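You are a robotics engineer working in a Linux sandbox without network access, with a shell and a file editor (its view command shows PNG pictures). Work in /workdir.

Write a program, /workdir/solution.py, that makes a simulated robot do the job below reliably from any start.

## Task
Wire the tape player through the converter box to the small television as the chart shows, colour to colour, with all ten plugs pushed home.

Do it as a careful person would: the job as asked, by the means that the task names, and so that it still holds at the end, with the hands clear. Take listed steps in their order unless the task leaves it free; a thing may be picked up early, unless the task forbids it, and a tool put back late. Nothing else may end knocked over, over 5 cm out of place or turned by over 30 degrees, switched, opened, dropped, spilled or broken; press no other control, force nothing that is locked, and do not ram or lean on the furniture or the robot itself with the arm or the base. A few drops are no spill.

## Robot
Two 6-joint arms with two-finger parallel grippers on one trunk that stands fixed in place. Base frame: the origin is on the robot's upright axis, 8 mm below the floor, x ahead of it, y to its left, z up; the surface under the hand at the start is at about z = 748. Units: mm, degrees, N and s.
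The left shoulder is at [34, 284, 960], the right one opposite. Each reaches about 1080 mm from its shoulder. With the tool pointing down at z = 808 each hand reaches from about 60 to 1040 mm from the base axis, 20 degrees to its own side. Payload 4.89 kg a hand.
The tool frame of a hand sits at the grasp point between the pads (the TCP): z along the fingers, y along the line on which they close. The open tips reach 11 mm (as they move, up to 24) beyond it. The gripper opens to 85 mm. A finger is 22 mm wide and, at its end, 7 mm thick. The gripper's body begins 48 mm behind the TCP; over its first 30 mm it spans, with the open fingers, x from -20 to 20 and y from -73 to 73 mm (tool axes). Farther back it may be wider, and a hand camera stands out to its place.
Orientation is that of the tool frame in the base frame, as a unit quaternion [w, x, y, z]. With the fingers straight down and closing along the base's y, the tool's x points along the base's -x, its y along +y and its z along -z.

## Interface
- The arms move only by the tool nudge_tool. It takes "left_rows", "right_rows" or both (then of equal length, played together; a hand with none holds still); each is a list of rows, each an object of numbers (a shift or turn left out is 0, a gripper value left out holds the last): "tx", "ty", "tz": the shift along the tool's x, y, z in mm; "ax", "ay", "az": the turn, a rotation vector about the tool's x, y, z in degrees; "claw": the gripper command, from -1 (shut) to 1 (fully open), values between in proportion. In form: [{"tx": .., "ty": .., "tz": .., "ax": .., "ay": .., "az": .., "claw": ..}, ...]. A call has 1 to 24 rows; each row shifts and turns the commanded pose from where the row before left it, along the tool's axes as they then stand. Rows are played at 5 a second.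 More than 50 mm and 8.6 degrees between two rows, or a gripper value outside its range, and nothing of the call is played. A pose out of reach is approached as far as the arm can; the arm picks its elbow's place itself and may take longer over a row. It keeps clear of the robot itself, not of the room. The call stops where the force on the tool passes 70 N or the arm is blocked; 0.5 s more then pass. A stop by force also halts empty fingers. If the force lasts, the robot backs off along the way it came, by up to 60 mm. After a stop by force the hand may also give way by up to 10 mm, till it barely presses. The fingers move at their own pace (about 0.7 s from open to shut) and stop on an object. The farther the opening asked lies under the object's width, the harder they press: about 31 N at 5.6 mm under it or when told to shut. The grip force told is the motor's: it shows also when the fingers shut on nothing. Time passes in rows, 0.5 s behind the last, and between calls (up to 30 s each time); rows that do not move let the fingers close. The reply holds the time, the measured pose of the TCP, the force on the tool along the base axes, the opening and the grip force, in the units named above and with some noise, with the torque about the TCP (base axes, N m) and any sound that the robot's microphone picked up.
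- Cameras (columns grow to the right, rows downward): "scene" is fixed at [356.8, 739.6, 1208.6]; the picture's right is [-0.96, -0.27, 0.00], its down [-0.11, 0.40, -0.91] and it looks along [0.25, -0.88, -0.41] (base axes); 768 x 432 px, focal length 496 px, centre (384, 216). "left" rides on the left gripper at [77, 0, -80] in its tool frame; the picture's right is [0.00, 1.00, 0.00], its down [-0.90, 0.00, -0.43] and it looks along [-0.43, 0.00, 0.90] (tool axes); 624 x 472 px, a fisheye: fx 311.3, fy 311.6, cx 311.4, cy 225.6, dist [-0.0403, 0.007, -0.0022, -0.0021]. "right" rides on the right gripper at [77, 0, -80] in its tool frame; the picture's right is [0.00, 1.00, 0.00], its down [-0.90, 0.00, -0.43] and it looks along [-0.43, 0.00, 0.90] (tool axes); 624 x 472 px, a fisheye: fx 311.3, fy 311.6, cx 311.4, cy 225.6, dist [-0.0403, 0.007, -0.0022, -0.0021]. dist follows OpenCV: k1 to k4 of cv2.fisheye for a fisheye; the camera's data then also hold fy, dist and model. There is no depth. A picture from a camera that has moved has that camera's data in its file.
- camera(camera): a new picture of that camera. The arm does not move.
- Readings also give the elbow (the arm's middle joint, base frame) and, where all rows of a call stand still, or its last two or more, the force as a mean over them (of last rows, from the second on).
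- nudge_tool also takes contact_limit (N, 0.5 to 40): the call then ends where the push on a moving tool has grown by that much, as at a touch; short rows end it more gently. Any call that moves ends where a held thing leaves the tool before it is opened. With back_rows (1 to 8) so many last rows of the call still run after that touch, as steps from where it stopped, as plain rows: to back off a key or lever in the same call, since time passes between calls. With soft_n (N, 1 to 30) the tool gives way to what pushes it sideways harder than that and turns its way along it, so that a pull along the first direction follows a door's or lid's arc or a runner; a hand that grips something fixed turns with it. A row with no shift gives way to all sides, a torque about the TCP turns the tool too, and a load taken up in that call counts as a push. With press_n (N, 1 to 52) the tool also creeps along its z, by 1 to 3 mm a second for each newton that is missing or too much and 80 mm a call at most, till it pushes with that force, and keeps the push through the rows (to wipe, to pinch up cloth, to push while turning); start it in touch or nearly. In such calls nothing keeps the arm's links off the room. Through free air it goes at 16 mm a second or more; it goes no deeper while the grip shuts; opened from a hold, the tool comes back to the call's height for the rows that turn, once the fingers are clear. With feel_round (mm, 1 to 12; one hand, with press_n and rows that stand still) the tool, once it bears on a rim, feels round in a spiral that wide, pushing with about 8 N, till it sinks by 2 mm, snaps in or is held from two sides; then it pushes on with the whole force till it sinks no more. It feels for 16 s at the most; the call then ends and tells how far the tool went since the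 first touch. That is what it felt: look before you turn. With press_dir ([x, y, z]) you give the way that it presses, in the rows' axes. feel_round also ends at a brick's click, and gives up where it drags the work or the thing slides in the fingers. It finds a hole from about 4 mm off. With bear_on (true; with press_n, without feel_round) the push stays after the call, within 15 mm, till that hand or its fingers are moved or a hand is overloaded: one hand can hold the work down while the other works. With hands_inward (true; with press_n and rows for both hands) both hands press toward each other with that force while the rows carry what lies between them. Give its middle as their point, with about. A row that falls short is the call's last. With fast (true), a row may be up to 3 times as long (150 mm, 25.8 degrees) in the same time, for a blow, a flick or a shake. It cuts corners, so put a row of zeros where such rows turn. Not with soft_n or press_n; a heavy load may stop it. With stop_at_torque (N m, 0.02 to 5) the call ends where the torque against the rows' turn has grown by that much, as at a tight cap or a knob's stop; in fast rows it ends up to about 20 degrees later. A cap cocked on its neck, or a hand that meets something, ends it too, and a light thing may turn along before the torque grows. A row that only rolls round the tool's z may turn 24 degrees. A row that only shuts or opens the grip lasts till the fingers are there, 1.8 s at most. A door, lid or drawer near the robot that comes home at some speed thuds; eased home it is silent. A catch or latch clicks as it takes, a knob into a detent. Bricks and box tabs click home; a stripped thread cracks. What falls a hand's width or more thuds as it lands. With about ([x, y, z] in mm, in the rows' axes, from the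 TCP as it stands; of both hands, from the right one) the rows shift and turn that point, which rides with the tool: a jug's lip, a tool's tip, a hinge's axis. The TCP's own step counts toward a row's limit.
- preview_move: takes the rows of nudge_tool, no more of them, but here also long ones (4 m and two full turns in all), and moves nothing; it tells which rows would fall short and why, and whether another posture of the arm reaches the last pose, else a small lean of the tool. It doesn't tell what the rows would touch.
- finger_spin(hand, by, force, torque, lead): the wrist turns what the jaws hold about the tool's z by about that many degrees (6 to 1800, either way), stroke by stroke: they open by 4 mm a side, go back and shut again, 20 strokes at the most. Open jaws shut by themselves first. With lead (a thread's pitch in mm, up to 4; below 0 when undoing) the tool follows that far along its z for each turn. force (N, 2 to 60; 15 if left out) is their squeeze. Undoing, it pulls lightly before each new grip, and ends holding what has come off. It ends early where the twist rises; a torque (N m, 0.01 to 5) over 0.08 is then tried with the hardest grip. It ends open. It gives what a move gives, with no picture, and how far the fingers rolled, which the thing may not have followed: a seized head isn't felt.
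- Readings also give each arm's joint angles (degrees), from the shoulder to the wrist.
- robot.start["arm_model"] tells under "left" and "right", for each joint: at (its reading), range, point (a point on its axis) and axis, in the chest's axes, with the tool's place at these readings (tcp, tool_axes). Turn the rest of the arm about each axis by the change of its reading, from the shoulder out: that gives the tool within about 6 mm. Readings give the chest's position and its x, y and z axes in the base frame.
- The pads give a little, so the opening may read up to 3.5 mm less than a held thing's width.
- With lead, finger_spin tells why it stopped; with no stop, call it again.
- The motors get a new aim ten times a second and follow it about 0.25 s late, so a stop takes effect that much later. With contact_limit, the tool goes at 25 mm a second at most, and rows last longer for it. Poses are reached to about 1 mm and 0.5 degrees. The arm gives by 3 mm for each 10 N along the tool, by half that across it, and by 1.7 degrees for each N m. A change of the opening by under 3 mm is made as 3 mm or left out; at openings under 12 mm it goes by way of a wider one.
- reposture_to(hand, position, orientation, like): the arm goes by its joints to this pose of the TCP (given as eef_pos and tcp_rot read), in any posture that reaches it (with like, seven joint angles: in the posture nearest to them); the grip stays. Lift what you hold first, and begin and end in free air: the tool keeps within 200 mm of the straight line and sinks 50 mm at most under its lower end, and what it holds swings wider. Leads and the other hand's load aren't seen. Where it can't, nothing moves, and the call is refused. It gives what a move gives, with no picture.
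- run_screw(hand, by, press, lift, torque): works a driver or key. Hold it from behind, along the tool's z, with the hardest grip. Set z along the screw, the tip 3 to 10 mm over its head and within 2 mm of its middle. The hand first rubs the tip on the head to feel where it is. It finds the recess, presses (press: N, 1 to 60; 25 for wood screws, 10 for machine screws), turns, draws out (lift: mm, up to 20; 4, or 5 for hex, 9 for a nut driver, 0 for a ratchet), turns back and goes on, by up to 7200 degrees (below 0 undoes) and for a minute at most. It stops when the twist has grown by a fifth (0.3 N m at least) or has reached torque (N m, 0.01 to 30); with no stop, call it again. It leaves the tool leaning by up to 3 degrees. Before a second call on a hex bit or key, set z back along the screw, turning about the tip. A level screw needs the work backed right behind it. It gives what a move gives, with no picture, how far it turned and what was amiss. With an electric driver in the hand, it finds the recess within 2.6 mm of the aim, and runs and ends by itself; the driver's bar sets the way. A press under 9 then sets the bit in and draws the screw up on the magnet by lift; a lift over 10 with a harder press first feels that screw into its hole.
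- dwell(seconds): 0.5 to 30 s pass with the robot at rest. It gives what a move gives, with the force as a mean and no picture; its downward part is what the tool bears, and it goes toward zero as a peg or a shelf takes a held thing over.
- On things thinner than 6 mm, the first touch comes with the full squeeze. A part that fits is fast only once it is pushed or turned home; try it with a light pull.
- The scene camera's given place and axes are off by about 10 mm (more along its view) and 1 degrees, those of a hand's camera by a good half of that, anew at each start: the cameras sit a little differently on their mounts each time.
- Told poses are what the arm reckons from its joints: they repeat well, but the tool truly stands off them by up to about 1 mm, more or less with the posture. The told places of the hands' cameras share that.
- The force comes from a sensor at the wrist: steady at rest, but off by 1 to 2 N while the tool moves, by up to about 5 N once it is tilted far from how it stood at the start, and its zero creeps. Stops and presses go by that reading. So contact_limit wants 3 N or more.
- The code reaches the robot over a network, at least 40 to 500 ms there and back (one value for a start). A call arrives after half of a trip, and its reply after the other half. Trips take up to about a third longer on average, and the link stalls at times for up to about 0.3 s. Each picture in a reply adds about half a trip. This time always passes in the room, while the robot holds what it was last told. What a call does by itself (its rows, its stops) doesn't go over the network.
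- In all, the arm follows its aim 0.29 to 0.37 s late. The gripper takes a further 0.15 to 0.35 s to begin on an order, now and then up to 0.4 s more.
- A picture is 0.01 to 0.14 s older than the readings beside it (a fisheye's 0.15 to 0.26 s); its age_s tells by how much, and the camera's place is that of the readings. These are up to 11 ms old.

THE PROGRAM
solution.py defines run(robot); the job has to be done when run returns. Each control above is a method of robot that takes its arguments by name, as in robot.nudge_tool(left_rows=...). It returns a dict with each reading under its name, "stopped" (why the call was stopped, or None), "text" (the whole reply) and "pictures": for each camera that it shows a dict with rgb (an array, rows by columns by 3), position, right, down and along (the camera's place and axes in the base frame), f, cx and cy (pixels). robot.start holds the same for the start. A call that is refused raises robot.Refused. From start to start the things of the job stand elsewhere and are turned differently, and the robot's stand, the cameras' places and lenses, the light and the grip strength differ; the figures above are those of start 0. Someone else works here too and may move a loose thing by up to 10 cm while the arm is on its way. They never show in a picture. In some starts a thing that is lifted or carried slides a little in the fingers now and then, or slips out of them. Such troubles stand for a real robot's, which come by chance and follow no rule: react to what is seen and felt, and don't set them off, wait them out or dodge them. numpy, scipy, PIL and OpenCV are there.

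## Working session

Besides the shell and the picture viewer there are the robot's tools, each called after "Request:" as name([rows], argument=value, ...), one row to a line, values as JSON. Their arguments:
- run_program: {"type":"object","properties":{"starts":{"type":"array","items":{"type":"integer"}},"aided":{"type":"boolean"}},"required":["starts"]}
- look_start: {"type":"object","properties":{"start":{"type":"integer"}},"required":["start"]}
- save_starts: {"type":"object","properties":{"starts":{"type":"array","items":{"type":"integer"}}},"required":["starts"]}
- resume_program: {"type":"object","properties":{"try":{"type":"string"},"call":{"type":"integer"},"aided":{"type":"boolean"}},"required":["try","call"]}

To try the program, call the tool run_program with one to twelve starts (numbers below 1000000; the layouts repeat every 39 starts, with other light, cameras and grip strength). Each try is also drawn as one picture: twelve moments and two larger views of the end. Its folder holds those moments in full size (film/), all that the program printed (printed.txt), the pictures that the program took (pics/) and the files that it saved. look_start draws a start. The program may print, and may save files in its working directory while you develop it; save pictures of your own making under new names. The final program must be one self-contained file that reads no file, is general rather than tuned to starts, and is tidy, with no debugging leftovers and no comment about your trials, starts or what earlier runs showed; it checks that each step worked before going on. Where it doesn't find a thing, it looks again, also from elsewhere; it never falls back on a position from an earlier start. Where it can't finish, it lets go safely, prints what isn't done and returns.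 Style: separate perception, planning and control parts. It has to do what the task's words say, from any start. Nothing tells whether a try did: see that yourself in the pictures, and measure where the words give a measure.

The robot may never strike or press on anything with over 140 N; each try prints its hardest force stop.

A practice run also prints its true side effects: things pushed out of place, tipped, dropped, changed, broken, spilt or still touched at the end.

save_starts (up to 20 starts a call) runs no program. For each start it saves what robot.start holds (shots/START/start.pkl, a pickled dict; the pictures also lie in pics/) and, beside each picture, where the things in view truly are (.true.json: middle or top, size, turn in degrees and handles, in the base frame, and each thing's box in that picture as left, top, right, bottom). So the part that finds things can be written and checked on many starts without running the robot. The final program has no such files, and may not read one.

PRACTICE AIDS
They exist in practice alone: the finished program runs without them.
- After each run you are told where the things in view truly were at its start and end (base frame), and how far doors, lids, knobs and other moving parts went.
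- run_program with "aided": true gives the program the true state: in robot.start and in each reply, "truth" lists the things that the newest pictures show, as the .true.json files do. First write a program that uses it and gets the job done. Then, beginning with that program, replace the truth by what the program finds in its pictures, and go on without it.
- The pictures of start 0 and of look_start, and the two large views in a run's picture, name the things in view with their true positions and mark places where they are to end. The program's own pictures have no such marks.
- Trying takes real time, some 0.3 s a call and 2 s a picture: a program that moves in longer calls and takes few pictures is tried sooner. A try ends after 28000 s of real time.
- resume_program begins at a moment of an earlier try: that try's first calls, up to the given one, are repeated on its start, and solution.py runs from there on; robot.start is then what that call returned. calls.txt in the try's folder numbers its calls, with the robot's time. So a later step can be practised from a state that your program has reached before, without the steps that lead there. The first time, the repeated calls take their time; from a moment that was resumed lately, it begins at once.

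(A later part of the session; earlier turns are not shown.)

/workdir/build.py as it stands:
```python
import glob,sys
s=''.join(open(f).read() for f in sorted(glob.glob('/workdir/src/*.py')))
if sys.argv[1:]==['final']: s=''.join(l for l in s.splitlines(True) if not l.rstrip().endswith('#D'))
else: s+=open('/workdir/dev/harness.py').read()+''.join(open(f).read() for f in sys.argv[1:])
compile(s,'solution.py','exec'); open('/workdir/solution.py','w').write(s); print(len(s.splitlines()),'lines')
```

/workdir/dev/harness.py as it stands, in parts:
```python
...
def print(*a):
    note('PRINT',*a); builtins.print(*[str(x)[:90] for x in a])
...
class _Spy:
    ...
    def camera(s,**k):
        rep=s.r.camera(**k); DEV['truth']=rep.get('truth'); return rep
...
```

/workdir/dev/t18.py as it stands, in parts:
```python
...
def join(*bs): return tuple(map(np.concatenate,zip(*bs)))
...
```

Request:
run_program(starts=[1001,1002,1003,1004,1005,1006,1007,1008,1009,1010,1011,1012])

```text
start 1001: the program ran to its end; ended at 918 s after 620 calls; force stops 0; side effects: none; picture: runs/026_start1001/film.png
truly, at the start (base frame, mm): white audio lead middle [654.0, 154.0, 747.0]; white audio plug middle [743.0, 254.0, 750.0], turned -66.0 degrees; white audio plug middle [788.0, 153.0, 750.0], turned -66.0 degrees; yellow video lead middle [547.0, -32.0, 747.0]; yellow video plug middle [660.0, 53.0, 750.0], turned -75.0 degrees; yellow video plug middle [670.0, -63.0, 750.0], turned -75.0 degrees; red audio lead middle [628.0, -72.0, 747.0]; red audio plug middle [747.0, -10.0, 750.0], turned -87.0 degrees; red audio plug middle [753.0, -119.0, 750.0], turned -87.0 degrees; black picture lead middle [623.0, -317.0, 748.0]; black picture plug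 middle [741.0, -256.0, 750.0], turned -87.0 degrees; black picture plug middle [744.0, -367.0, 750.0], turned -86.0 degrees; grey power lead middle [580.0, -404.0, 748.0]; grey power plug middle [707.0, -437.0, 750.0], turned -129.0 degrees; grey power plug middle [639.0, -524.0, 750.0], turned -128.0 degrees; small television middle [858.0, -482.0, 843.0], turned -95.0 degrees
truly, at the end (base frame, mm): white audio lead middle [703.0, -17.0, 766.0]; white audio plug middle [825.0, 66.0, 786.0], turned -93.0 degrees; white audio plug middle [812.0, -113.0, 786.0], turned -94.0 degrees; yellow video lead middle [714.0, -18.0, 767.0]; yellow video plug middle [827.0, 106.0, 786.0], turned -93.0 degrees; yellow video plug middle [809.0, -153.0, 786.0], turned -94.0 degrees; red audio lead middle [700.0, -12.0, 762.0]; red audio plug middle [822.0, 26.0, 786.0], turned -94.0 degrees; red audio plug middle [815.0, -73.0, 786.0], turned -94.0 degrees; black picture lead middle [709.0, -279.0, 764.0]; black picture plug middle [803.0, -207.0, 786.0], turned -95.0 degrees; black picture plug middle [778.0, -424.0, 786.0], turned -97.0 degrees; grey power lead middle [686.0, -307.0, 767.0]; grey power plug middle [800.0, -258.0, 786.0], turned -94.0 degrees; grey power plug middle [783.0, -374.0, 787.0], turned -95.0 degrees; small television middle [859.0, -482.0, 843.0], turned -95.0 degrees
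All ten plugs are home.

start 1002: the program ran to its end; ended at 1031 s after 654 calls; force stops 0; side effects: none; picture: runs/026_start1002/film.png
truly, at the start (base frame, mm): white audio lead middle [615.0, 324.0, 749.0]; white audio plug middle [738.0, 376.0, 752.0], turned -90.0 degrees; white audio plug middle [738.0, 266.0, 752.0], turned -92.0 degrees; yellow video lead middle [622.0, 200.0, 749.0]; yellow video plug middle [756.0, 221.0, 752.0], turned -105.0 degrees; yellow video plug middle [724.0, 116.0, 752.0], turned -106.0 degrees; red audio lead middle [564.0, -15.0, 749.0]; red audio plug middle [691.0, 26.0, 752.0], turned -97.0 degrees; red audio plug middle [679.0, -83.0, 752.0], turned -96.0 degrees; black picture lead middle [600.0, -100.0, 749.0]; black picture plug middle [709.0, -27.0, 752.0], turned -81.0 degrees; black picture plug middle [728.0, -135.0, 752.0], turned -80.0 degrees; grey power lead middle [489.0, -163.0, 747.0]; grey power plug middle [618.0, -192.0, 752.0], turned -125.0 degrees; grey power plug middle [550.0, -278.0, 752.0], turned -129.0 degrees; small television middle [826.0, -352.0, 845.0], turned -93.0 degrees
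truly, at the end (base frame, mm): white audio lead middle [669.0, 99.0, 768.0]; white audio plug middle [791.0, 184.0, 788.0], turned -91.0 degrees; white audio plug middle [779.0, 8.0, 788.0], turned -92.0 degrees; yellow video lead middle [680.0, 101.0, 766.0]; yellow video plug middle [792.0, 224.0, 788.0], turned -90.0 degrees; yellow video plug middle [777.0, -32.0, 788.0], turned -92.0 degrees; red audio lead middle [667.0, 97.0, 764.0]; red audio plug middle [791.0, 144.0, 788.0], turned -91.0 degrees; red audio plug middle [780.0, 48.0, 788.0], turned -92.0 degrees; black picture lead middle [649.0, -181.0, 766.0]; black picture plug middle [773.0, -87.0, 788.0], turned -91.0 degrees; black picture plug middle [744.0, -297.0, 788.0], turned -95.0 degrees; grey power lead middle [644.0, -175.0, 767.0]; grey power plug middle [771.0, -137.0, 788.0], turned -92.0 degrees; grey power plug middle [747.0, -247.0, 788.0], turned -93.0 degrees; small television middle [826.0, -352.0, 845.0], turned -93.0 degrees
All ten plugs are home.

start 1003: the program ran to its end; ended at 1054 s after 615 calls; force stops 0; side effects: none; picture: runs/026_start1003/film.png
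truly, at the start (base frame, mm): white audio lead middle [545.0, 315.0, 738.0]; white audio plug middle [665.0, 373.0, 742.0], turned -88.0 degrees; white audio plug middle [669.0, 263.0, 742.0], turned -88.0 degrees; yellow video lead middle [522.0, 175.0, 738.0]; yellow video plug middle [656.0, 185.0, 742.0], turned -110.0 degrees; yellow video plug middle [618.0, 81.0, 742.0], turned -110.0 degrees; red audio lead middle [587.0, -52.0, 739.0]; red audio plug middle [705.0, 9.0, 742.0], turned -87.0 degrees; red audio plug middle [713.0, -101.0, 742.0], turned -87.0 degrees; black picture lead middle [589.0, -71.0, 738.0]; black picture plug middle [718.0, -37.0, 741.0], turned -100.0 degrees; black picture plug middle [696.0, -145.0, 741.0], turned -100.0 degrees; grey power lead middle [417.0, -246.0, 731.0]; grey power plug middle [537.0, -193.0, 742.0], turned -91.0 degrees; grey power plug middle [535.0, -303.0, 741.0], turned -91.0 degrees; small television middle [799.0, -358.0, 834.0], turned -103.0 degrees
truly, at the end (base frame, mm): white audio lead middle [638.0, 102.0, 758.0]; white audio plug middle [757.0, 190.0, 778.0], turned -92.0 degrees; white audio plug middle [752.0, 9.0, 777.0], turned -94.0 degrees; yellow video lead middle [649.0, 102.0, 756.0]; yellow video plug middle [758.0, 230.0, 777.0], turned -91.0 degrees; yellow video plug middle [749.0, -31.0, 777.0], turned -95.0 degrees; red audio lead middle [637.0, 96.0, 754.0]; red audio plug middle [756.0, 150.0, 777.0], turned -91.0 degrees; red audio plug middle [755.0, 49.0, 777.0], turned -94.0 degrees; black picture lead middle [625.0, -176.0, 755.0]; black picture plug middle [743.0, -86.0, 778.0], turned -93.0 degrees; black picture plug middle [728.0, -291.0, 777.0], turned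 -104.0 degrees; grey power lead middle [623.0, -173.0, 757.0]; grey power plug middle [739.0, -136.0, 777.0], turned -94.0 degrees; grey power plug middle [739.0, -242.0, 778.0], turned -103.0 degrees; small television middle [800.0, -359.0, 834.0], turned -103.0 degrees
All ten plugs are home.

start 1004: the program ran to its end; ended at 948 s after 616 calls; force stops 0; side effects: none; picture: runs/026_start1004/film.png
truly, at the start (base frame, mm): white audio lead middle [694.0, 221.0, 746.0]; white audio plug middle [784.0, 321.0, 749.0], turned -67.0 degrees; white audio plug middle [827.0, 220.0, 749.0], turned -66.0 degrees; yellow video lead middle [631.0, 135.0, 747.0]; yellow video plug middle [773.0, 151.0, 749.0], turned -105.0 degrees; yellow video plug middle [724.0, 55.0, 749.0], turned -101.0 degrees; red audio lead middle [645.0, -210.0, 746.0]; red audio plug middle [758.0, -141.0, 749.0], turned -84.0 degrees; red audio plug middle [774.0, -250.0, 749.0], turned -83.0 degrees; black picture lead middle [601.0, -221.0, 747.0]; black picture plug middle [728.0, -187.0, 749.0], turned -104.0 degrees; black picture plug middle [707.0, -300.0, 749.0], turned -96.0 degrees; grey power lead middle [605.0, -430.0, 746.0]; grey power plug middle [728.0, -382.0, 749.0], turned -93.0 degrees; grey power plug middle [722.0, -492.0, 749.0], turned -93.0 degrees; small television middle [896.0, -411.0, 842.0], turned -100.0 degrees
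truly, at the end (base frame, mm): white audio lead middle [725.0, 50.0, 764.0]; white audio plug middle [849.0, 131.0, 785.0], turned -95.0 degrees; white audio plug middle [832.0, -48.0, 785.0], turned -95.0 degrees; yellow video lead middle [737.0, 51.0, 762.0]; yellow video plug middle [853.0, 171.0, 785.0], turned -95.0 degrees; yellow video plug middle [829.0, -88.0, 785.0], turned -96.0 degrees; red audio lead middle [723.0, 43.0, 760.0]; red audio plug middle [845.0, 91.0, 785.0], turned -95.0 degrees; red audio plug middle [836.0, -9.0, 785.0], turned -95.0 degrees; black picture lead middle [711.0, -237.0, 762.0]; black picture plug middle [821.0, -143.0, 785.0], turned -95.0 degrees; black picture plug middle [821.0, -347.0, 785.0], turned -100.0 degrees; grey power lead middle [706.0, -236.0, 765.0]; grey power plug middle [817.0, -192.0, 785.0], turned -95.0 degrees; grey power plug middle [830.0, -298.0, 786.0], turned -100.0 degrees
All ten plugs are home.

start 1005: the program ran to its end; ended at 1177 s after 626 calls; force stops 0; side effects: none; picture: runs/026_start1005/film.png
truly, at the start (base frame, mm): white audio lead middle [578.0, 306.0, 751.0]; white audio plug middle [675.0, 397.0, 755.0], turned -71.0 degrees; white audio plug middle [712.0, 293.0, 755.0], turned -73.0 degrees; yellow video lead middle [669.0, 232.0, 752.0]; yellow video plug middle [802.0, 253.0, 755.0], turned -105.0 degrees; yellow video plug middle [772.0, 147.0, 755.0], turned -106.0 degrees; red audio lead middle [647.0, 29.0, 752.0]; red audio plug middle [774.0, 79.0, 755.0], turned -94.0 degrees; red audio plug middle [762.0, -31.0, 755.0], turned -86.0 degrees; black picture lead middle [652.0, -64.0, 753.0]; black picture plug middle [752.0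, 23.0, 755.0], turned -74.0 degrees; black picture plug middle [781.0, -83.0, 755.0], turned -74.0 degrees; grey power lead middle [557.0, -250.0, 752.0]; grey power plug middle [650.0, -157.0, 755.0], turned -70.0 degrees; grey power plug middle [688.0, -260.0, 755.0], turned -70.0 degrees; tape player middle [982.0, 313.0, 794.0], turned -93.0 degrees
truly, at the end (base frame, mm): white audio lead middle [724.0, 134.0, 770.0]; white audio plug middle [845.0, 220.0, 791.0], turned -93.0 degrees; white audio plug middle [835.0, 41.0, 791.0], turned -93.0 degrees; yellow video lead middle [736.0, 136.0, 769.0]; yellow video plug middle [847.0, 260.0, 791.0], turned -93.0 degrees; yellow video plug middle [833.0, 1.0, 791.0], turned -93.0 degrees; red audio lead middle [722.0, 130.0, 767.0]; red audio plug middle [843.0, 180.0, 791.0], turned -93.0 degrees; red audio plug middle [837.0, 80.0, 791.0], turned -93.0 degrees; black picture lead middle [712.0, -146.0, 769.0]; black picture plug middle [828.0, -54.0, 791.0], turned -93.0 degrees; black picture plug middle [817.0, -262.0, 791.0], turned -98.0 degrees; grey power lead middle [707.0, -147.0, 772.0]; grey power plug middle [825.0, -104.0, 792.0], turned -93.0 degrees; grey power plug middle [823.0, -212.0, 792.0], turned -97.0 degrees
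All ten plugs are home.

start 1006: the program ran to its end; ended at 1257 s after 735 calls; force stops 1, the hardest at 70 N; side effects: none; picture: runs/026_start1006/film.png
truly, at the start (base frame, mm): white audio lead middle [482.0, 306.0, 751.0]; white audio plug middle [554.0, 423.0, 755.0], turned -57.0 degrees; white audio plug middle [610.0, 329.0, 755.0], turned -56.0 degrees; yellow video lead middle [549.0, 323.0, 753.0]; yellow video plug middle [660.0, 402.0, 755.0], turned -82.0 degrees; yellow video plug middle [675.0, 293.0, 755.0], turned -74.0 degrees; red audio lead middle [569.0, 94.0, 752.0]; red audio plug middle [664.0, 189.0, 755.0], turned -69.0 degrees; red audio plug middle [703.0, 86.0, 755.0], turned -69.0 degrees; black picture lead middle [522.0, 36.0, 753.0]; black picture plug middle [628.0, 113.0, 755.0], turned -77.0 degrees; black picture plug middle [651.0, 6.0, 755.0], turned -80.0 degrees; grey power lead middle [555.0, -111.0, 752.0]; grey power plug middle [685.0, -89.0, 755.0], turned -105.0 degrees; grey power plug middle [656.0, -195.0, 755.0], turned -105.0 degrees; tape player middle [864.0, 496.0, 794.0], turned -82.0 degrees
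truly, at the end (base frame, mm): white audio lead middle [642.0, 273.0, 770.0]; white audio plug middle [746.0, 379.0, 791.0], turned -82.0 degrees; white audio plug middle [766.0, 198.0, 791.0], turned -83.0 degrees; yellow video lead middle [653.0, 278.0, 768.0]; yellow video plug middle [741.0, 419.0, 791.0], turned -82.0 degrees; yellow video plug middle [771.0, 159.0, 791.0], turned -83.0 degrees; red audio lead middle [640.0, 274.0, 767.0]; red audio plug middle [752.0, 340.0, 791.0], turned -82.0 degrees; red audio plug middle [761.0, 238.0, 791.0], turned -83.0 degrees; black picture lead middle [675.0, -9.0, 772.0]; black picture plug middle [775.0, 103.0, 791.0], turned -82.0 degrees; black picture plug middle [789.0, -108.0, 791.0], turned -84.0 degrees; grey power lead middle [666.0, -9.0, 773.0]; grey power plug middle [781.0, 54.0, 791.0], turned -83.0 degrees; grey power plug middle [786.0, -58.0, 792.0], turned -86.0 degrees
grey lead: the lead is held back
white lead: the fingers shut to 14 mm instead of 12 mm
All ten plugs are home.

start 1007: the program ran to its end; ended at 1024 s after 652 calls; force stops 1, the hardest at 70 N; side effects: none; picture: runs/026_start1007/film.png
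truly, at the start (base frame, mm): white audio lead middle [592.0, 315.0, 742.0]; white audio plug middle [703.0, 389.0, 746.0], turned -81.0 degrees; white audio plug middle [721.0, 280.0, 746.0], turned -81.0 degrees; yellow video lead middle [503.0, 31.0, 742.0]; yellow video plug middle [601.0, 122.0, 746.0], turned -71.0 degrees; yellow video plug middle [636.0, 18.0, 746.0], turned -71.0 degrees; red audio lead middle [604.0, -166.0, 745.0]; red audio plug middle [668.0, -57.0, 746.0], turned -58.0 degrees; red audio plug middle [745.0, -146.0, 746.0], turned -63.0 degrees; black picture lead middle [579.0, -201.0, 742.0]; black picture plug middle [669.0, -109.0, 745.0], turned -71.0 degrees; black picture plug middle [716.0, -221.0, 745.0], turned -74.0 degrees; grey power lead middle [644.0, -205.0, 743.0]; grey power plug middle [769.0, -223.0, 746.0], turned -122.0 degrees; grey power plug middle [719.0, -319.0, 745.0], turned -127.0 degrees; small television middle [901.0, -300.0, 838.0], turned -78.0 degrees
truly, at the end (base frame, mm): white audio lead middle [656.0, 123.0, 761.0]; white audio plug middle [778.0, 222.0, 782.0], turned -82.0 degrees; white audio plug middle [763.0, 37.0, 781.0], turned -84.0 degrees; yellow video lead middle [666.0, 125.0, 762.0]; yellow video plug middle [773.0, 262.0, 781.0], turned -82.0 degrees; yellow video plug middle [767.0, -2.0, 781.0], turned -84.0 degrees; red audio lead middle [653.0, 123.0, 757.0]; red audio plug middle [784.0, 182.0, 781.0], turned -83.0 degrees; red audio plug middle [758.0, 77.0, 781.0], turned -83.0 degrees; black picture lead middle [682.0, -177.0, 759.0]; black picture plug middle [771.0, -58.0, 781.0], turned -82.0 degrees; black picture plug middle [807.0, -268.0, 781.0], turned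 -79.0 degrees; grey power lead middle [671.0, -180.0, 761.0]; grey power plug middle [777.0, -107.0, 781.0], turned -84.0 degrees; grey power plug middle [797.0, -220.0, 782.0], turned -78.0 degrees
All ten plugs are home.

start 1008: the program ran to its end; ended at 1265 s after 737 calls; force stops 0; side effects: none; picture: runs/026_start1008/film.png
truly, at the start (base frame, mm): white audio lead middle [661.0, 362.0, 746.0]; white audio plug middle [794.0, 363.0, 749.0], turned -114.0 degrees; white audio plug middle [750.0, 262.0, 749.0], turned -114.0 degrees; yellow video lead middle [522.0, 49.0, 743.0]; yellow video plug middle [645.0, 109.0, 749.0], turned -88.0 degrees; yellow video plug middle [643.0, -2.0, 749.0], turned -87.0 degrees; red audio lead middle [643.0, -32.0, 746.0]; red audio plug middle [758.0, 36.0, 749.0], turned -84.0 degrees; red audio plug middle [771.0, -73.0, 749.0], turned -84.0 degrees; black picture lead middle [578.0, -154.0, 746.0]; black picture plug middle [666.0, -56.0, 749.0], turned -67.0 degrees; black picture plug middle [709.0, -157.0, 749.0], turned -68.0 degrees; grey power lead middle [556.0, -248.0, 747.0]; grey power plug middle [688.0, -231.0, 749.0], turned -104.0 degrees; grey power plug middle [654.0, -334.0, 749.0], turned -108.0 degrees; tape player middle [965.0, 273.0, 788.0], turned -90.0 degrees
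truly, at the end (base frame, mm): white audio lead middle [708.0, 85.0, 765.0]; white audio plug middle [839.0, 169.0, 785.0], turned -88.0 degrees; white audio plug middle [808.0, -11.0, 785.0], turned -92.0 degrees; yellow video lead middle [718.0, 86.0, 765.0]; yellow video plug middle [838.0, 209.0, 785.0], turned -88.0 degrees; yellow video plug middle [807.0, -51.0, 785.0], turned -92.0 degrees; red audio lead middle [712.0, 62.0, 760.0]; red audio plug middle [840.0, 129.0, 785.0], turned -88.0 degrees; red audio plug middle [810.0, 29.0, 785.0], turned -92.0 degrees; black picture lead middle [696.0, -208.0, 763.0]; black picture plug middle [802.0, -106.0, 784.0], turned -92.0 degrees; black picture plug middle [811.0, -315.0, 784.0], turned -96.0 degrees; grey power lead middle [692.0, -203.0, 764.0]; grey power plug middle [801.0, -156.0, 785.0], turned -92.0 degrees; grey power plug middle [816.0, -265.0, 785.0], turned -96.0 degrees
yellow lead: the fingers came down on something
All ten plugs are home.

start 1009: the program ran to its end; ended at 975 s after 613 calls; force stops 0; side effects: none; picture: runs/026_start1009/film.png
truly, at the start (base frame, mm): white audio lead middle [596.0, 393.0, 733.0]; white audio plug middle [730.0, 389.0, 737.0], turned -116.0 degrees; white audio plug middle [682.0, 290.0, 737.0], turned -116.0 degrees; yellow video lead middle [649.0, 209.0, 733.0]; yellow video plug middle [781.0, 235.0, 737.0], turned -103.0 degrees; yellow video plug middle [756.0, 128.0, 737.0], turned -103.0 degrees; red audio lead middle [576.0, 20.0, 733.0]; red audio plug middle [696.0, 79.0, 737.0], turned -88.0 degrees; red audio plug middle [700.0, -31.0, 737.0], turned -88.0 degrees; black picture lead middle [583.0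, -120.0, 734.0]; black picture plug middle [712.0, -108.0, 736.0], turned -106.0 degrees; black picture plug middle [680.0, -213.0, 736.0], turned -110.0 degrees; grey power lead middle [484.0, -163.0, 731.0]; grey power plug middle [610.0, -125.0, 737.0], turned -100.0 degrees; grey power plug middle [596.0, -234.0, 736.0], turned -97.0 degrees; tape player middle [951.0, 295.0, 775.0], turned -96.0 degrees
truly, at the end (base frame, mm): white audio lead middle [684.0, 129.0, 752.0]; white audio plug middle [810.0, 209.0, 773.0], turned -95.0 degrees; white audio plug middle [790.0, 30.0, 772.0], turned -96.0 degrees; yellow video lead middle [696.0, 131.0, 751.0]; yellow video plug middle [814.0, 248.0, 772.0], turned -96.0 degrees; yellow video plug middle [786.0, -9.0, 772.0], turned -96.0 degrees; red audio lead middle [682.0, 128.0, 749.0]; red audio plug middle [806.0, 169.0, 772.0], turned -96.0 degrees; red audio plug middle [794.0, 70.0, 772.0], turned -96.0 degrees; black picture lead middle [657.0, -151.0, 754.0]; black picture plug middle [777.0, -64.0, 772.0], turned -95.0 degrees; black picture plug middle [758.0, -268.0, 772.0], turned -99.0 degrees; grey power lead middle [652.0, -152.0, 754.0]; grey power plug middle [772.0, -113.0, 773.0], turned -95.0 degrees; grey power plug middle [765.0, -219.0, 773.0], turned -98.0 degrees
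All ten plugs are home.

start 1010: the program ran to its end; ended at 946 s after 636 calls; force stops 0; side effects: none; picture: runs/026_start1010/film.png
truly, at the start (base frame, mm): white audio lead middle [488.0, 209.0, 737.0]; white audio plug middle [564.0, 319.0, 742.0], turned -59.0 degrees; white audio plug middle [621.0, 226.0, 742.0], turned -59.0 degrees; yellow video lead middle [547.0, 101.0, 739.0]; yellow video plug middle [651.0, 185.0, 742.0], turned -75.0 degrees; yellow video plug middle [679.0, 79.0, 742.0], turned -75.0 degrees; red audio lead middle [630.0, 10.0, 738.0]; red audio plug middle [750.0, 84.0, 742.0], turned -91.0 degrees; red audio plug middle [748.0, -26.0, 742.0], turned -91.0 degrees; black picture lead middle [614.0, -178.0, 739.0]; black picture plug middle [739.0, -135.0, 742.0], turned -96.0 degrees; black picture plug middle [728.0, -245.0, 742.0], turned -96.0 degrees; grey power lead middle [592.0, -398.0, 739.0]; grey power plug middle [648.0, -279.0, 742.0], turned -50.0 degrees; grey power plug middle [719.0, -364.0, 742.0], turned -50.0 degrees; tape player middle [894.0, 308.0, 781.0], turned -84.0 degrees
truly, at the end (base frame, mm): white audio lead middle [667.0, 91.0, 759.0]; white audio plug middle [774.0, 194.0, 778.0], turned -84.0 degrees; white audio plug middle [792.0, 16.0, 778.0], turned -84.0 degrees; yellow video lead middle [679.0, 94.0, 756.0]; yellow video plug middle [770.0, 234.0, 778.0], turned -83.0 degrees; yellow video plug middle [796.0, -24.0, 778.0], turned -84.0 degrees; red audio lead middle [670.0, 71.0, 755.0]; red audio plug middle [778.0, 155.0, 778.0], turned -84.0 degrees; red audio plug middle [788.0, 55.0, 778.0], turned -84.0 degrees; black picture lead middle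 [705.0, -186.0, 755.0]; black picture plug middle [799.0, -79.0, 778.0], turned -83.0 degrees; black picture plug middle [833.0, -272.0, 777.0], turned -93.0 degrees; grey power lead middle [703.0, -184.0, 757.0]; grey power plug middle [805.0, -129.0, 778.0], turned -84.0 degrees; grey power plug middle [835.0, -222.0, 778.0], turned -92.0 degrees
black lead: the lead has slipped out of the fingers
All ten plugs are home.

start 1011: the program ran to its end; ended at 936 s after 614 calls; force stops 0; side effects: none; picture: runs/026_start1011/film.png
truly, at the start (base frame, mm): white audio lead middle [577.0, 308.0, 750.0]; white audio plug middle [668.0, 406.0, 754.0], turned -67.0 degrees; white audio plug middle [710.0, 305.0, 754.0], turned -67.0 degrees; yellow video lead middle [479.0, 137.0, 749.0]; yellow video plug middle [612.0, 140.0, 754.0], turned -113.0 degrees; yellow video plug middle [570.0, 39.0, 754.0], turned -113.0 degrees; red audio lead middle [592.0, -21.0, 752.0]; red audio plug middle [692.0, 77.0, 754.0], turned -76.0 degrees; red audio plug middle [718.0, -30.0, 754.0], turned -76.0 degrees; black picture lead middle [556.0, -50.0, 750.0]; black picture plug middle [669.0, 18.0, 754.0], turned -84.0 degrees; black picture plug middle [681.0, -91.0, 754.0], turned -84.0 degrees; grey power lead middle [591.0, -189.0, 750.0]; grey power plug middle [722.0, -202.0, 754.0], turned -120.0 degrees; grey power plug middle [667.0, -297.0, 754.0], turned -120.0 degrees; small television middle [856.0, -306.0, 847.0], turned -93.0 degrees
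truly, at the end (base frame, mm): white audio lead middle [645.0, 139.0, 770.0]; white audio plug middle [758.0, 234.0, 790.0], turned -88.0 degrees; white audio plug middle [764.0, 54.0, 790.0], turned -88.0 degrees; yellow video lead middle [657.0, 142.0, 768.0]; yellow video plug middle [757.0, 274.0, 790.0], turned -88.0 degrees; yellow video plug middle [765.0, 14.0, 790.0], turned -88.0 degrees; red audio lead middle [642.0, 142.0, 767.0]; red audio plug middle [760.0, 194.0, 790.0], turned -88.0 degrees; red audio plug middle [763.0, 94.0, 790.0], turned -88.0 degrees; black picture lead middle [659.0, -147.0, 768.0]; black picture plug middle [764.0, -41.0, 790.0], turned -88.0 degrees; black picture plug middle [774.0, -251.0, 789.0], turned -94.0 degrees; grey power lead middle [656.0, -143.0, 766.0]; grey power plug middle [766.0, -91.0, 789.0], turned -89.0 degrees; grey power plug middle [777.0, -201.0, 790.0], turned -93.0 degrees
All ten plugs are home.

start 1012: the program ran to its end; ended at 1038 s after 683 calls; force stops 0; side effects: none; picture: runs/026_start1012/film.png
truly, at the start (base frame, mm): white audio lead middle [616.0, 264.0, 735.0]; white audio plug middle [695.0, 372.0, 738.0], turned -60.0 degrees; white audio plug middle [750.0, 277.0, 738.0], turned -60.0 degrees; yellow video lead middle [632.0, 112.0, 735.0]; yellow video plug middle [764.0, 136.0, 738.0], turned -104.0 degrees; yellow video plug middle [738.0, 29.0, 738.0], turned -104.0 degrees; red audio lead middle [729.0, -49.0, 736.0]; red audio plug middle [846.0, 17.0, 738.0], turned -87.0 degrees; red audio plug middle [852.0, -93.0, 738.0], turned -87.0 degrees; black picture lead middle [668.0, -186.0, 735.0]; black picture plug middle [760.0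, -92.0, 738.0], turned -69.0 degrees; black picture plug middle [799.0, -195.0, 738.0], turned -69.0 degrees; grey power lead middle [645.0, -314.0, 735.0]; grey power plug middle [754.0, -240.0, 738.0], turned -81.0 degrees; grey power plug middle [772.0, -349.0, 738.0], turned -81.0 degrees; small television middle [977.0, -313.0, 831.0], turned -96.0 degrees
truly, at the end (base frame, mm): white audio lead middle [770.0, 136.0, 755.0]; white audio plug middle [898.0, 226.0, 774.0], turned -85.0 degrees; white audio plug middle [875.0, 48.0, 774.0], turned -88.0 degrees; yellow video lead middle [781.0, 138.0, 752.0]; yellow video plug middle [894.0, 266.0, 774.0], turned -85.0 degrees; yellow video plug middle [877.0, 8.0, 774.0], turned -88.0 degrees; red audio lead middle [770.0, 143.0, 751.0]; red audio plug middle [901.0, 186.0, 774.0], turned -86.0 degrees; red audio plug middle [873.0, 88.0, 774.0], turned -88.0 degrees; black picture lead middle [776.0, -155.0, 751.0]; black picture plug middle [876.0, -47.0, 774.0], turned -87.0 degrees; black picture plug middle [898.0, -254.0, 774.0], turned -97.0 degrees; grey power lead middle [774.0, -153.0, 754.0]; grey power plug middle [879.0, -97.0, 774.0], turned -88.0 degrees; grey power plug middle [903.0, -205.0, 775.0], turned -96.0 degrees
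All ten plugs are home.
```

```bash
cd /workdir; ls runs/026_start1007 runs/026_start1007/film; ls runs/026_start1007/pics | wc -l; ls runs/026_start1007/pics | head -5; awk '{$1="";$2="";print}' runs/026_start1007/calls.txt | sort | uniq -c; for s in 1006 1007; do echo $s; python - <<EOF
L=[l.split() for l in open('/workdir/runs/026_start$s/calls.txt')]
out='';run=0
for i,l in enumerate(L):
    if l[3]=='nudge_tool': run+=1
    else:
        if run>8: out+=f" [{int(l[0])-run}-{int(l[0])-1} @{float(l[1]):.0f}] "
        run=0; out+=l[3][0]
print(out)
EOF
done
```

```text
runs/026_start1007:
calls.txt
film
film.png
pics
printed.txt
solution.py

runs/026_start1007/film:
00_0s.png
01_38s.png
02_75s.png
03_116s.png
04_167s.png
05_241s.png
06_336s.png
07_464s.png
08_641s.png
09_753s.png
10_883s.png
11_1024s.png
308
000_left.json
000_left.png
000_right.json
000_right.png
000_scene.json
    151   s camera
    489   s nudge_tool
     12   s preview_move
1006
ccccccccccccccccccccccccp [53-61 @106] cc [65-83 @138] cccccccp [98-107 @180] cc [111-132 @220] cccccccp [147-155 @262] ccp [162-191 @327] cccccccp [207-216 @376] cc [220-240 @415] cccccccccp [260-277 @502] cccccccp [293-302 @554] cc [306-327 @595] cccccccpccp [356-379 @694] cccccccpcc [405-422 @764] cccccccp [437-446 @802] cc [450-471 @838] cccccccccp [490-498 @894] cccccccpp [514-525 @945] cccccccp [540-549 @989] cc [553-579 @1030] cccc [587-606 @1069] cccccccp [621-630 @1110] cc [634-654 @1145] cccccccccccccccccccccccccccccccccccccccc
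1007
ccccccccccccccccccccccccp [53-61 @104] cc [65-92 @144] cccccccp [108-117 @194] cc [121-142 @232] cccc [150-168 @270] cccccccp [183-192 @306] cc [196-216 @339] cccccccp [231-241 @381] ccp [248-269 @434] cccccccp [284-293 @475] cc [297-317 @508] cccccccp [332-341 @546] ccp [348-372 @605] cccccccp [387-396 @650] cc [400-418 @680] cccccccp [434-442 @721] cc [446-471 @763] cccccccp [486-495 @809] cc [499-520 @843] cccccccp [535-545 @884] cc [549-571 @918] cccccccccccccccccccccccccccccccccccccccc
```

View /workdir/runs/026_start1007/film.png

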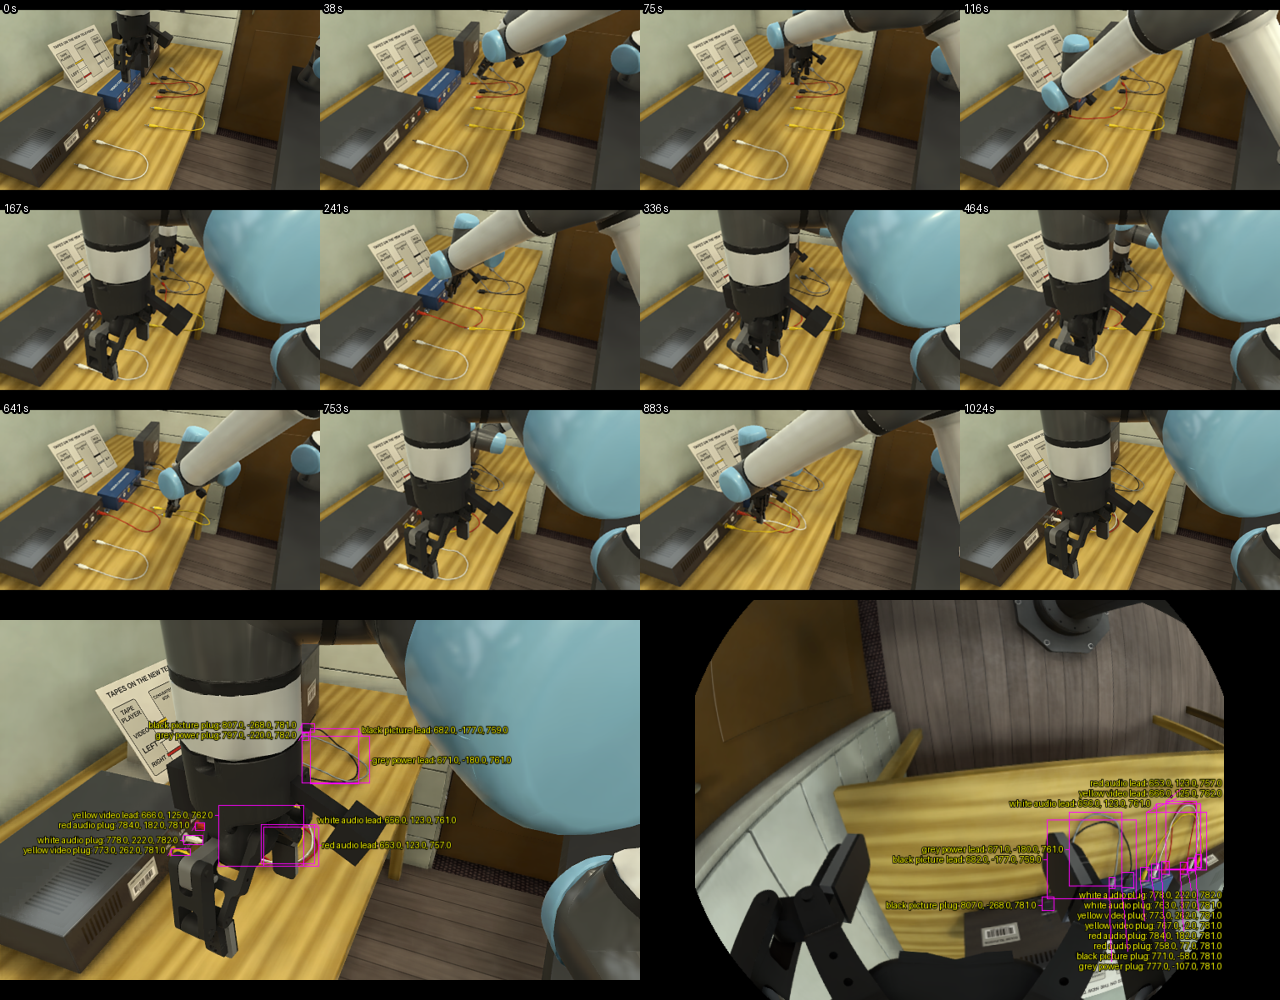

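```bash
cd /workdir; cat > dev/x_txt.py <<'EOF'
def run(robot):
    s=robot.start; builtins.print(s['stopped'],s.get('heard'),s['left_wrist_force'],s['right_wrist_force'],s['left_eef_pos'],s['left_grip_width'],s.get('stops so far'))
EOF
python build.py dev/x_txt.py; sed -n '150,168p' runs/026_start1007/calls.txt | tr '\n' ';'; echo; for f in $(grep -l "push behind" runs/0{20,24}_*/log.txt); do echo $f; grep -B4 "push behind" $f | grep -v HEARD | cut -c1-80; done | head -60
```

```text
1854 lines
150 240.8 s nudge_tool;151 243.2 s nudge_tool;152 244.5 s nudge_tool;153 245.7 s nudge_tool;154 246.8 s nudge_tool;155 248.2 s nudge_tool;156 249.2 s nudge_tool;157 250.2 s nudge_tool;158 251.3 s nudge_tool;159 252.2 s nudge_tool;160 253.2 s nudge_tool;161 254.2 s nudge_tool;162 255.2 s nudge_tool;163 256.2 s nudge_tool;164 258.7 s nudge_tool;165 260.2 s nudge_tool;166 263.3 s nudge_tool;167 266.9 s nudge_tool;168 270.1 s nudge_tool;
runs/020_start124/log.txt
[196s v33]    cmd 1.4 [ 6.3 -0.1  0.8] [-18.1  -0.3   0.1]  STALL
[198s v33]    cmd 1.4 [ 8.7 -0.3  0.3] [-15.4   0.1   1.4]  
[199s v33]    cmd 1.4 [10.2  0.1  0.7] [-15.8  -0.7   1.1] snap 
[201s v34] push behind home 10.4 6.7 phono [757 236 789] y6 p0 s0.00 err[ 0.2 -0
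--
[1269s v197]    cmd 1.4 [ 6.4 -0.3 -0. ] [-17.9  -0.    0.9]  STALL
[1270s v197]    cmd 1.4 [ 6.5 -0.5 -0. ] [-21.6   1.    1.3]  STALL
[1271s v197]    cmd 1.4 [10.1 -0.3  0.7] [-15.   -0.3   0.3] snap 
[1274s v198] push behind home 10.4 6.4 phono [756 315 789] y7 p0 s0.00 err[-0.5 
runs/020_start126/log.txt
[169s v33]    cmd 1.4 [8.4 1.5 3.4] [-21.2   0.3   1.8]  
[170s v33]    cmd 1.4 [8.8 1.5 3.5] [-24.6   1.    2.3]  
[171s v33]    cmd 1.4 [12.9  2.   5. ] [-17.8   1.1   1.3] snap 
[173s v34] push behind home 11.6 3.4 phono [770  66 789] y-2 p0 s0.00 err[ 0.  -
--
[742s v123]    cmd 1.4 [7.9 0.8 3.4] [-22.7   0.4   2.2]  
[743s v123]    cmd 1.4 [8.1 0.9 3.4] [-23.9   0.7   1.9]  
[744s v123]    cmd 1.4 [11.7  1.4  4.5] [-16.5   0.4   0.4] snap 
[746s v124] push behind home 11.0 3.4 phono [781 142 789] y-1 p0 s0.00 err[ 0.2 
runs/020_start128/log.txt
[191s v33]    cmd 2.5 [ 7.4 -0.9  0.4] [-9.7  1.   2.4]  
[192s v33]    cmd 1.4 [ 7.5 -0.9  0.4] [-14.4  -0.4   1.5]  
[193s v33]    cmd 1.4 [ 8.3 -1.   0.4] [-17.6   0.6   0.7] snap STALL
[195s v34] push behind home 9.3 6.1 phono [860 146 774] y4 p0 s0.00 err[0.3 0.8 
--
[894s v123]    cmd 1.4 [8.1 0.3 2.3] [-23.5   0.4   2.4]  
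[895s v123]    cmd 1.4 [8.7 0.2 2.3] [-26.6   2.1   1.4]  
[896s v123]    cmd 1.4 [12.7  0.8  3.1] [-17.3   0.2   1.4] snap 
[898s v124] push behind home 12.3 4.1 phono [863 224 774] y5 p0 s0.00 err[-0.2  
runs/020_start155/log.txt
[152s v33]    cmd 0.3 [ 7.7 -0.1  0.1] [-12.4   0.6   1.9]  
[152s v33]    cmd 1.4 [7.8 0.  0.1] [-15.    0.2   1.9]  
[153s v33]    cmd 1.4 [ 8.8 -0.   0.3] [-15.9   0.4   1.3] snap 
[155s v34] push behind home 9.8 6.1 phono [833  89 774] y2 p0 s0.00 err[ 0.1  0.
runs/024_start163/log.txt
[213s v33]    cmd 1.4 [ 6.3 -0.9  0.7] [-19.3   0.6   1.1]  STALL
[214s v33]    cmd 1.4 [ 6.4 -1.1  0.9] [-22.5   1.    1. ]  STALL
[216s v33]    cmd 1.4 [ 9.7 -0.3  1.1] [-18.3  -0.7   0.2] snap 
[218s v34] push behind home 10.1 6.1 phono [756 237 776] y5 p0 s0.00 err[ 0.   0
--
[1284s v164]    cmd 1.4 [6.8 0.2 1.9] [-22.3  -0.4   2.6]  
[1285s v164]    cmd 1.4 [7.3 0.3 2. ] [-25.9   1.8   2.4]  
[1286s v164]    cmd 1.4 [11.5  1.3  3.7] [-16.9  -0.2   1.4] snap 
[1289s v165] push behind home 10.8 3.6 phono [762 274 776] y7 p0 s0.00 err[ 0.4 
runs/024_start165/log.txt
[176s v33]    cmd 1.4 [ 7.6 -0.2  0. ] [-18.8   0.5   1. ]  STALL
[177s v33]    cmd 1.4 [ 8.6 -0.5  0.2] [-18.6  -0.3   0.8]  
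[178s v33]    cmd 1.4 [ 9.4 -0.7  0.3] [-20.1   0.4   1.5] snap 
[180s v34] push behind home 10.9 6.5 phono [770  66 789] y-2 p0 s0.00 err[-0.3  
--
[799s v123]    cmd 1.4 [ 5.1  0.6 -0.2] [-16.5   0.6   1.3]  STALL
[800s v123]    cmd 1.4 [ 5.2  0.5 -0.2] [-20.4   0.9   0.3]  STALL
[801s v123]    cmd 1.4 [8.8 0.2 0.5] [-14.9   0.4   0.1] snap 
[803s v124] push behind home 9.7 5.3 phono [780 143 789] y-1 p0 s0.00 err[-0.   
runs/024_start167/log.txt
[576s v81]    cmd 1.4 [6.3 0.5 2.8] [-29.9  -1.4   2.4]  STALL
[577s v81]    cmd 1.4 [7.2 0.7 3.4] [-30.5  -0.1   3.3]  
[578s v81]    cmd 0.3 [11.6 -0.3  7. ] [-21.2  -1.    4.7] snap 
[580s v82] push behind home 11.7 0.0 barrel [ 815 -134  773] y-4 p0 s0.00 err[-0
```

Request:
resume_program(try="026_start1007", call=163, aided=true)

```text
start 1007: the program ran to its end; ended at 256 s after 0 calls; force stops 1, the hardest at 70 N; side effects: tv red lead b is still touched; tv red lead is still touched; picture: runs/027_start1007/film.png
truly, at the start (base frame, mm): white audio lead middle [592.0, 315.0, 742.0]; white audio plug middle [703.0, 389.0, 746.0], turned -81.0 degrees; white audio plug middle [721.0, 280.0, 746.0], turned -81.0 degrees; yellow video lead middle [503.0, 31.0, 742.0]; yellow video plug middle [601.0, 122.0, 746.0], turned -71.0 degrees; yellow video plug middle [636.0, 18.0, 746.0], turned -71.0 degrees; red audio lead middle [604.0, -166.0, 745.0]; red audio plug middle [668.0, -57.0, 746.0], turned -58.0 degrees; red audio plug middle [745.0, -146.0, 746.0], turned -63.0 degrees; black picture lead middle [579.0, -201.0, 742.0]; black picture plug middle [669.0, -109.0, 745.0], turned -71.0 degrees; black picture plug middle [716.0, -221.0, 745.0], turned -74.0 degrees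; grey power lead middle [644.0, -205.0, 743.0]; grey power plug middle [769.0, -223.0, 746.0], turned -122.0 degrees; grey power plug middle [719.0, -319.0, 745.0], turned -127.0 degrees; small television middle [901.0, -300.0, 838.0], turned -78.0 degrees
truly, at the end (base frame, mm): white audio lead middle [592.0, 315.0, 742.0]; white audio plug middle [703.0, 389.0, 746.0], turned -81.0 degrees; white audio plug middle [721.0, 280.0, 746.0], turned -81.0 degrees; yellow video lead middle [502.0, 32.0, 742.0]; yellow video plug middle [594.0, 136.0, 746.0], turned -63.0 degrees; yellow video plug middle [636.0, 18.0, 746.0], turned -71.0 degrees; red audio lead middle [655.0, 107.0, 759.0]; red audio plug middle [783.0, 183.0, 781.0], turned -82.0 degrees; red audio plug middle [758.0, 77.0, 781.0], turned -83.0 degrees; black picture lead middle [579.0, -201.0, 742.0]; black picture plug middle [670.0, -106.0, 745.0], turned -73.0 degrees; black picture plug middle [716.0, -221.0, 745.0], turned -75.0 degrees; grey power lead middle [641.0, -200.0, 743.0]; grey power plug middle [758.0, -220.0, 746.0], turned -129.0 degrees; grey power plug middle [719.0, -319.0, 745.0], turned -127.0 degrees; tape player middle [896.0, 339.0, 784.0], turned -83.0 degrees
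None None [-6.7, -0.5, 4.3] [0.0, -1.2, 0.4] [724.9, 72.7, 803.9] 2.8 1, the hardest at 70 N
```

Request:
resume_program(try="026_start1007", call=162, aided=true)

```text
start 1007: the program ran to its end; ended at 255 s after 0 calls; force stops 1, the hardest at 70 N; side effects: tv red lead b is still touched; tv red lead is still touched; picture: runs/028_start1007/film.png
truly, at the start (base frame, mm): white audio lead middle [592.0, 315.0, 742.0]; white audio plug middle [703.0, 389.0, 746.0], turned -81.0 degrees; white audio plug middle [721.0, 280.0, 746.0], turned -81.0 degrees; yellow video lead middle [503.0, 31.0, 742.0]; yellow video plug middle [601.0, 122.0, 746.0], turned -71.0 degrees; yellow video plug middle [636.0, 18.0, 746.0], turned -71.0 degrees; red audio lead middle [604.0, -166.0, 745.0]; red audio plug middle [668.0, -57.0, 746.0], turned -58.0 degrees; red audio plug middle [745.0, -146.0, 746.0], turned -63.0 degrees; black picture lead middle [579.0, -201.0, 742.0]; black picture plug middle [669.0, -109.0, 745.0], turned -71.0 degrees; black picture plug middle [716.0, -221.0, 745.0], turned -74.0 degrees; grey power lead middle [644.0, -205.0, 743.0]; grey power plug middle [769.0, -223.0, 746.0], turned -122.0 degrees; grey power plug middle [719.0, -319.0, 745.0], turned -127.0 degrees; small television middle [901.0, -300.0, 838.0], turned -78.0 degrees
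truly, at the end (base frame, mm): white audio lead middle [592.0, 315.0, 742.0]; white audio plug middle [703.0, 389.0, 746.0], turned -81.0 degrees; white audio plug middle [721.0, 280.0, 746.0], turned -81.0 degrees; yellow video lead middle [502.0, 32.0, 742.0]; yellow video plug middle [594.0, 136.0, 746.0], turned -63.0 degrees; yellow video plug middle [636.0, 18.0, 746.0], turned -71.0 degrees; red audio lead middle [656.0, 107.0, 759.0]; red audio plug middle [783.0, 183.0, 781.0], turned -82.0 degrees; red audio plug middle [758.0, 77.0, 781.0], turned -83.0 degrees; black picture lead middle [579.0, -201.0, 742.0]; black picture plug middle [670.0, -106.0, 745.0], turned -73.0 degrees; black picture plug middle [716.0, -221.0, 745.0], turned -75.0 degrees; grey power lead middle [641.0, -200.0, 743.0]; grey power plug middle [758.0, -220.0, 746.0], turned -129.0 degrees; grey power plug middle [719.0, -319.0, 745.0], turned -127.0 degrees; tape player middle [896.0, 339.0, 784.0], turned -83.0 degrees
None None [-17.8, -0.9, 3.2] [0.1, -1.3, 0.6] [725.9, 72.8, 804.0] 2.8 1, the hardest at 70 N
```

Request:
resume_program(try="026_start1007", call=161, aided=true)

```text
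start 1007: the program ran to its end; ended at 254 s after 0 calls; force stops 1, the hardest at 70 N; side effects: tv red lead b is still touched; tv red lead is still touched; picture: runs/029_start1007/film.png
truly, at the start (base frame, mm): white audio lead middle [592.0, 315.0, 742.0]; white audio plug middle [703.0, 389.0, 746.0], turned -81.0 degrees; white audio plug middle [721.0, 280.0, 746.0], turned -81.0 degrees; yellow video lead middle [503.0, 31.0, 742.0]; yellow video plug middle [601.0, 122.0, 746.0], turned -71.0 degrees; yellow video plug middle [636.0, 18.0, 746.0], turned -71.0 degrees; red audio lead middle [604.0, -166.0, 745.0]; red audio plug middle [668.0, -57.0, 746.0], turned -58.0 degrees; red audio plug middle [745.0, -146.0, 746.0], turned -63.0 degrees; black picture lead middle [579.0, -201.0, 742.0]; black picture plug middle [669.0, -109.0, 745.0], turned -71.0 degrees; black picture plug middle [716.0, -221.0, 745.0], turned -74.0 degrees; grey power lead middle [644.0, -205.0, 743.0]; grey power plug middle [769.0, -223.0, 746.0], turned -122.0 degrees; grey power plug middle [719.0, -319.0, 745.0], turned -127.0 degrees; small television middle [901.0, -300.0, 838.0], turned -78.0 degrees
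truly, at the end (base frame, mm): white audio lead middle [592.0, 315.0, 742.0]; white audio plug middle [703.0, 389.0, 746.0], turned -81.0 degrees; white audio plug middle [721.0, 280.0, 746.0], turned -81.0 degrees; yellow video lead middle [502.0, 32.0, 742.0]; yellow video plug middle [594.0, 136.0, 746.0], turned -63.0 degrees; yellow video plug middle [636.0, 18.0, 746.0], turned -71.0 degrees; red audio lead middle [656.0, 107.0, 759.0]; red audio plug middle [783.0, 183.0, 781.0], turned -82.0 degrees; red audio plug middle [758.0, 77.0, 781.0], turned -83.0 degrees; black picture lead middle [579.0, -201.0, 742.0]; black picture plug middle [670.0, -106.0, 745.0], turned -73.0 degrees; black picture plug middle [716.0, -221.0, 745.0], turned -75.0 degrees; grey power lead middle [641.0, -200.0, 743.0]; grey power plug middle [758.0, -220.0, 746.0], turned -129.0 degrees; grey power plug middle [719.0, -319.0, 745.0], turned -127.0 degrees; tape player middle [896.0, 339.0, 784.0], turned -83.0 degrees
None snap [-13.1, -0.9, 2.4] [0.0, -1.1, 0.3] [725.0, 72.8, 803.8] 3.1 1, the hardest at 70 N
```

```bash
cd /workdir; python - <<EOF
for s,rs in ((1007,[(53,92),(108,142)]),(1006,[(260,277),(490,498),(514,525),(540,579)])):
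    L=[l.split() for l in open(f'/workdir/runs/026_start{s}/calls.txt')]
    for a,b in rs: print(s,' '.join(f"{i}:{float(L[i-1][1])-float(L[i-2][1]):.1f}" for i in range(a,b+1)))
EOF
```

```text
1007 53:2.2 54:1.5 55:1.2 56:1.6 57:1.8 58:1.5 59:1.8 60:2.8 61:11.0 62:0.2 63:2.3 64:0.1 65:3.2 66:2.0 67:1.2 68:1.3 69:1.2 70:1.0 71:1.0 72:1.0 73:1.0 74:1.0 75:0.9 76:1.0 77:1.0 78:1.0 79:1.0 80:1.0 81:1.0 82:1.0 83:1.0 84:1.0 85:1.0 86:1.0 87:1.0 88:1.0 89:2.6 90:1.6 91:3.1 92:2.2
1007 108:2.4 109:1.6 110:1.2 111:1.2 112:1.7 113:1.8 114:1.8 115:1.8 116:2.8 117:10.3 118:0.1 119:2.4 120:0.1 121:3.2 122:2.1 123:1.2 124:1.1 125:1.0 126:1.0 127:1.0 128:1.0 129:1.0 130:1.0 131:1.0 132:1.0 133:1.0 134:1.0 135:1.0 136:1.0 137:1.0 138:1.6 139:1.6 140:3.1 141:4.4 142:4.0
1006 260:1.9 261:1.7 262:1.3 263:1.8 264:1.9 265:2.6 266:1.9 267:2.7 268:5.9 269:1.7 270:1.8 271:1.1 272:5.8 273:3.4 274:1.7 275:4.6 276:4.3 277:3.9
1006 490:2.3 491:1.1 492:3.2 493:1.9 494:1.5 495:6.1 496:2.6 497:4.8 498:2.2
1006 514:2.8 515:1.7 516:1.3 517:1.6 518:2.0 519:1.4 520:1.7 521:5.3 522:1.6 523:1.7 524:4.8 525:2.5
1006 540:1.7 541:1.7 542:1.3 543:1.3 544:1.7 545:2.0 546:1.5 547:1.9 548:2.9 549:9.1 550:0.2 551:2.5 552:0.1 553:3.3 554:2.2 555:1.5 556:1.2 557:1.4 558:1.1 559:1.1 560:1.1 561:1.1 562:1.2 563:1.1 564:1.1 565:1.2 566:1.1 567:1.2 568:1.1 569:1.0 570:1.1 571:1.1 572:1.1 573:1.1 574:1.1 575:1.1 576:1.5 577:1.7 578:3.1 579:2.1
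```

Request:
resume_program(try="026_start1007", call=121, aided=true)

```text
start 1007: the program ran to its end; ended at 200 s after 0 calls; force stops 0; side effects: tv red lead b is still touched; picture: runs/030_start1007/film.png
truly, at the start (base frame, mm): white audio lead middle [592.0, 315.0, 742.0]; white audio plug middle [703.0, 389.0, 746.0], turned -81.0 degrees; white audio plug middle [721.0, 280.0, 746.0], turned -81.0 degrees; yellow video lead middle [503.0, 31.0, 742.0]; yellow video plug middle [601.0, 122.0, 746.0], turned -71.0 degrees; yellow video plug middle [636.0, 18.0, 746.0], turned -71.0 degrees; red audio lead middle [604.0, -166.0, 745.0]; red audio plug middle [668.0, -57.0, 746.0], turned -58.0 degrees; red audio plug middle [745.0, -146.0, 746.0], turned -63.0 degrees; black picture lead middle [579.0, -201.0, 742.0]; black picture plug middle [669.0, -109.0, 745.0], turned -71.0 degrees; black picture plug middle [716.0, -221.0, 745.0], turned -74.0 degrees; grey power lead middle [644.0, -205.0, 743.0]; grey power plug middle [769.0, -223.0, 746.0], turned -122.0 degrees; grey power plug middle [719.0, -319.0, 745.0], turned -127.0 degrees; small television middle [901.0, -300.0, 838.0], turned -78.0 degrees
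truly, at the end (base frame, mm): white audio lead middle [592.0, 315.0, 742.0]; white audio plug middle [703.0, 389.0, 746.0], turned -81.0 degrees; white audio plug middle [721.0, 280.0, 746.0], turned -81.0 degrees; yellow video lead middle [503.0, 31.0, 742.0]; yellow video plug middle [601.0, 122.0, 746.0], turned -71.0 degrees; yellow video plug middle [636.0, 18.0, 746.0], turned -71.0 degrees; red audio lead middle [637.0, 99.0, 766.0]; red audio plug middle [783.0, 183.0, 781.0], turned -82.0 degrees; red audio plug middle [710.0, 72.0, 804.0], turned -84.0 degrees; black picture lead middle [579.0, -201.0, 742.0]; black picture plug middle [670.0, -106.0, 745.0], turned -73.0 degrees; black picture plug middle [716.0, -221.0, 745.0], turned -75.0 degrees; grey power lead middle [641.0, -200.0, 743.0]; grey power plug middle [758.0, -220.0, 746.0], turned -129.0 degrees; grey power plug middle [719.0, -319.0, 745.0], turned -127.0 degrees; tape player middle [896.0, 339.0, 784.0], turned -83.0 degrees
None None [-0.3, 0.1, 0.6] [-0.2, -0.6, 0.4] [429.7, 499.2, 1059.4] 85.1 None
```

```bash
cd /workdir; cat > dev/x_txt.py <<'EOF'
def run(robot):
    s=robot.start; builtins.print(s['stopped'],s.get('heard'),s['right_wrist_force'],s['right_ft_torque'],s['right_eef_pos'],s['right_tcp_rot'],s['right_grip_width'],s.get('stops so far'))
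    cv2.imwrite('now.png',robot.camera(camera='right')['pictures']['right']['rgb'][::-1,::-1,::-1])
EOF
python build.py dev/x_txt.py
```

```text
1855 lines
```

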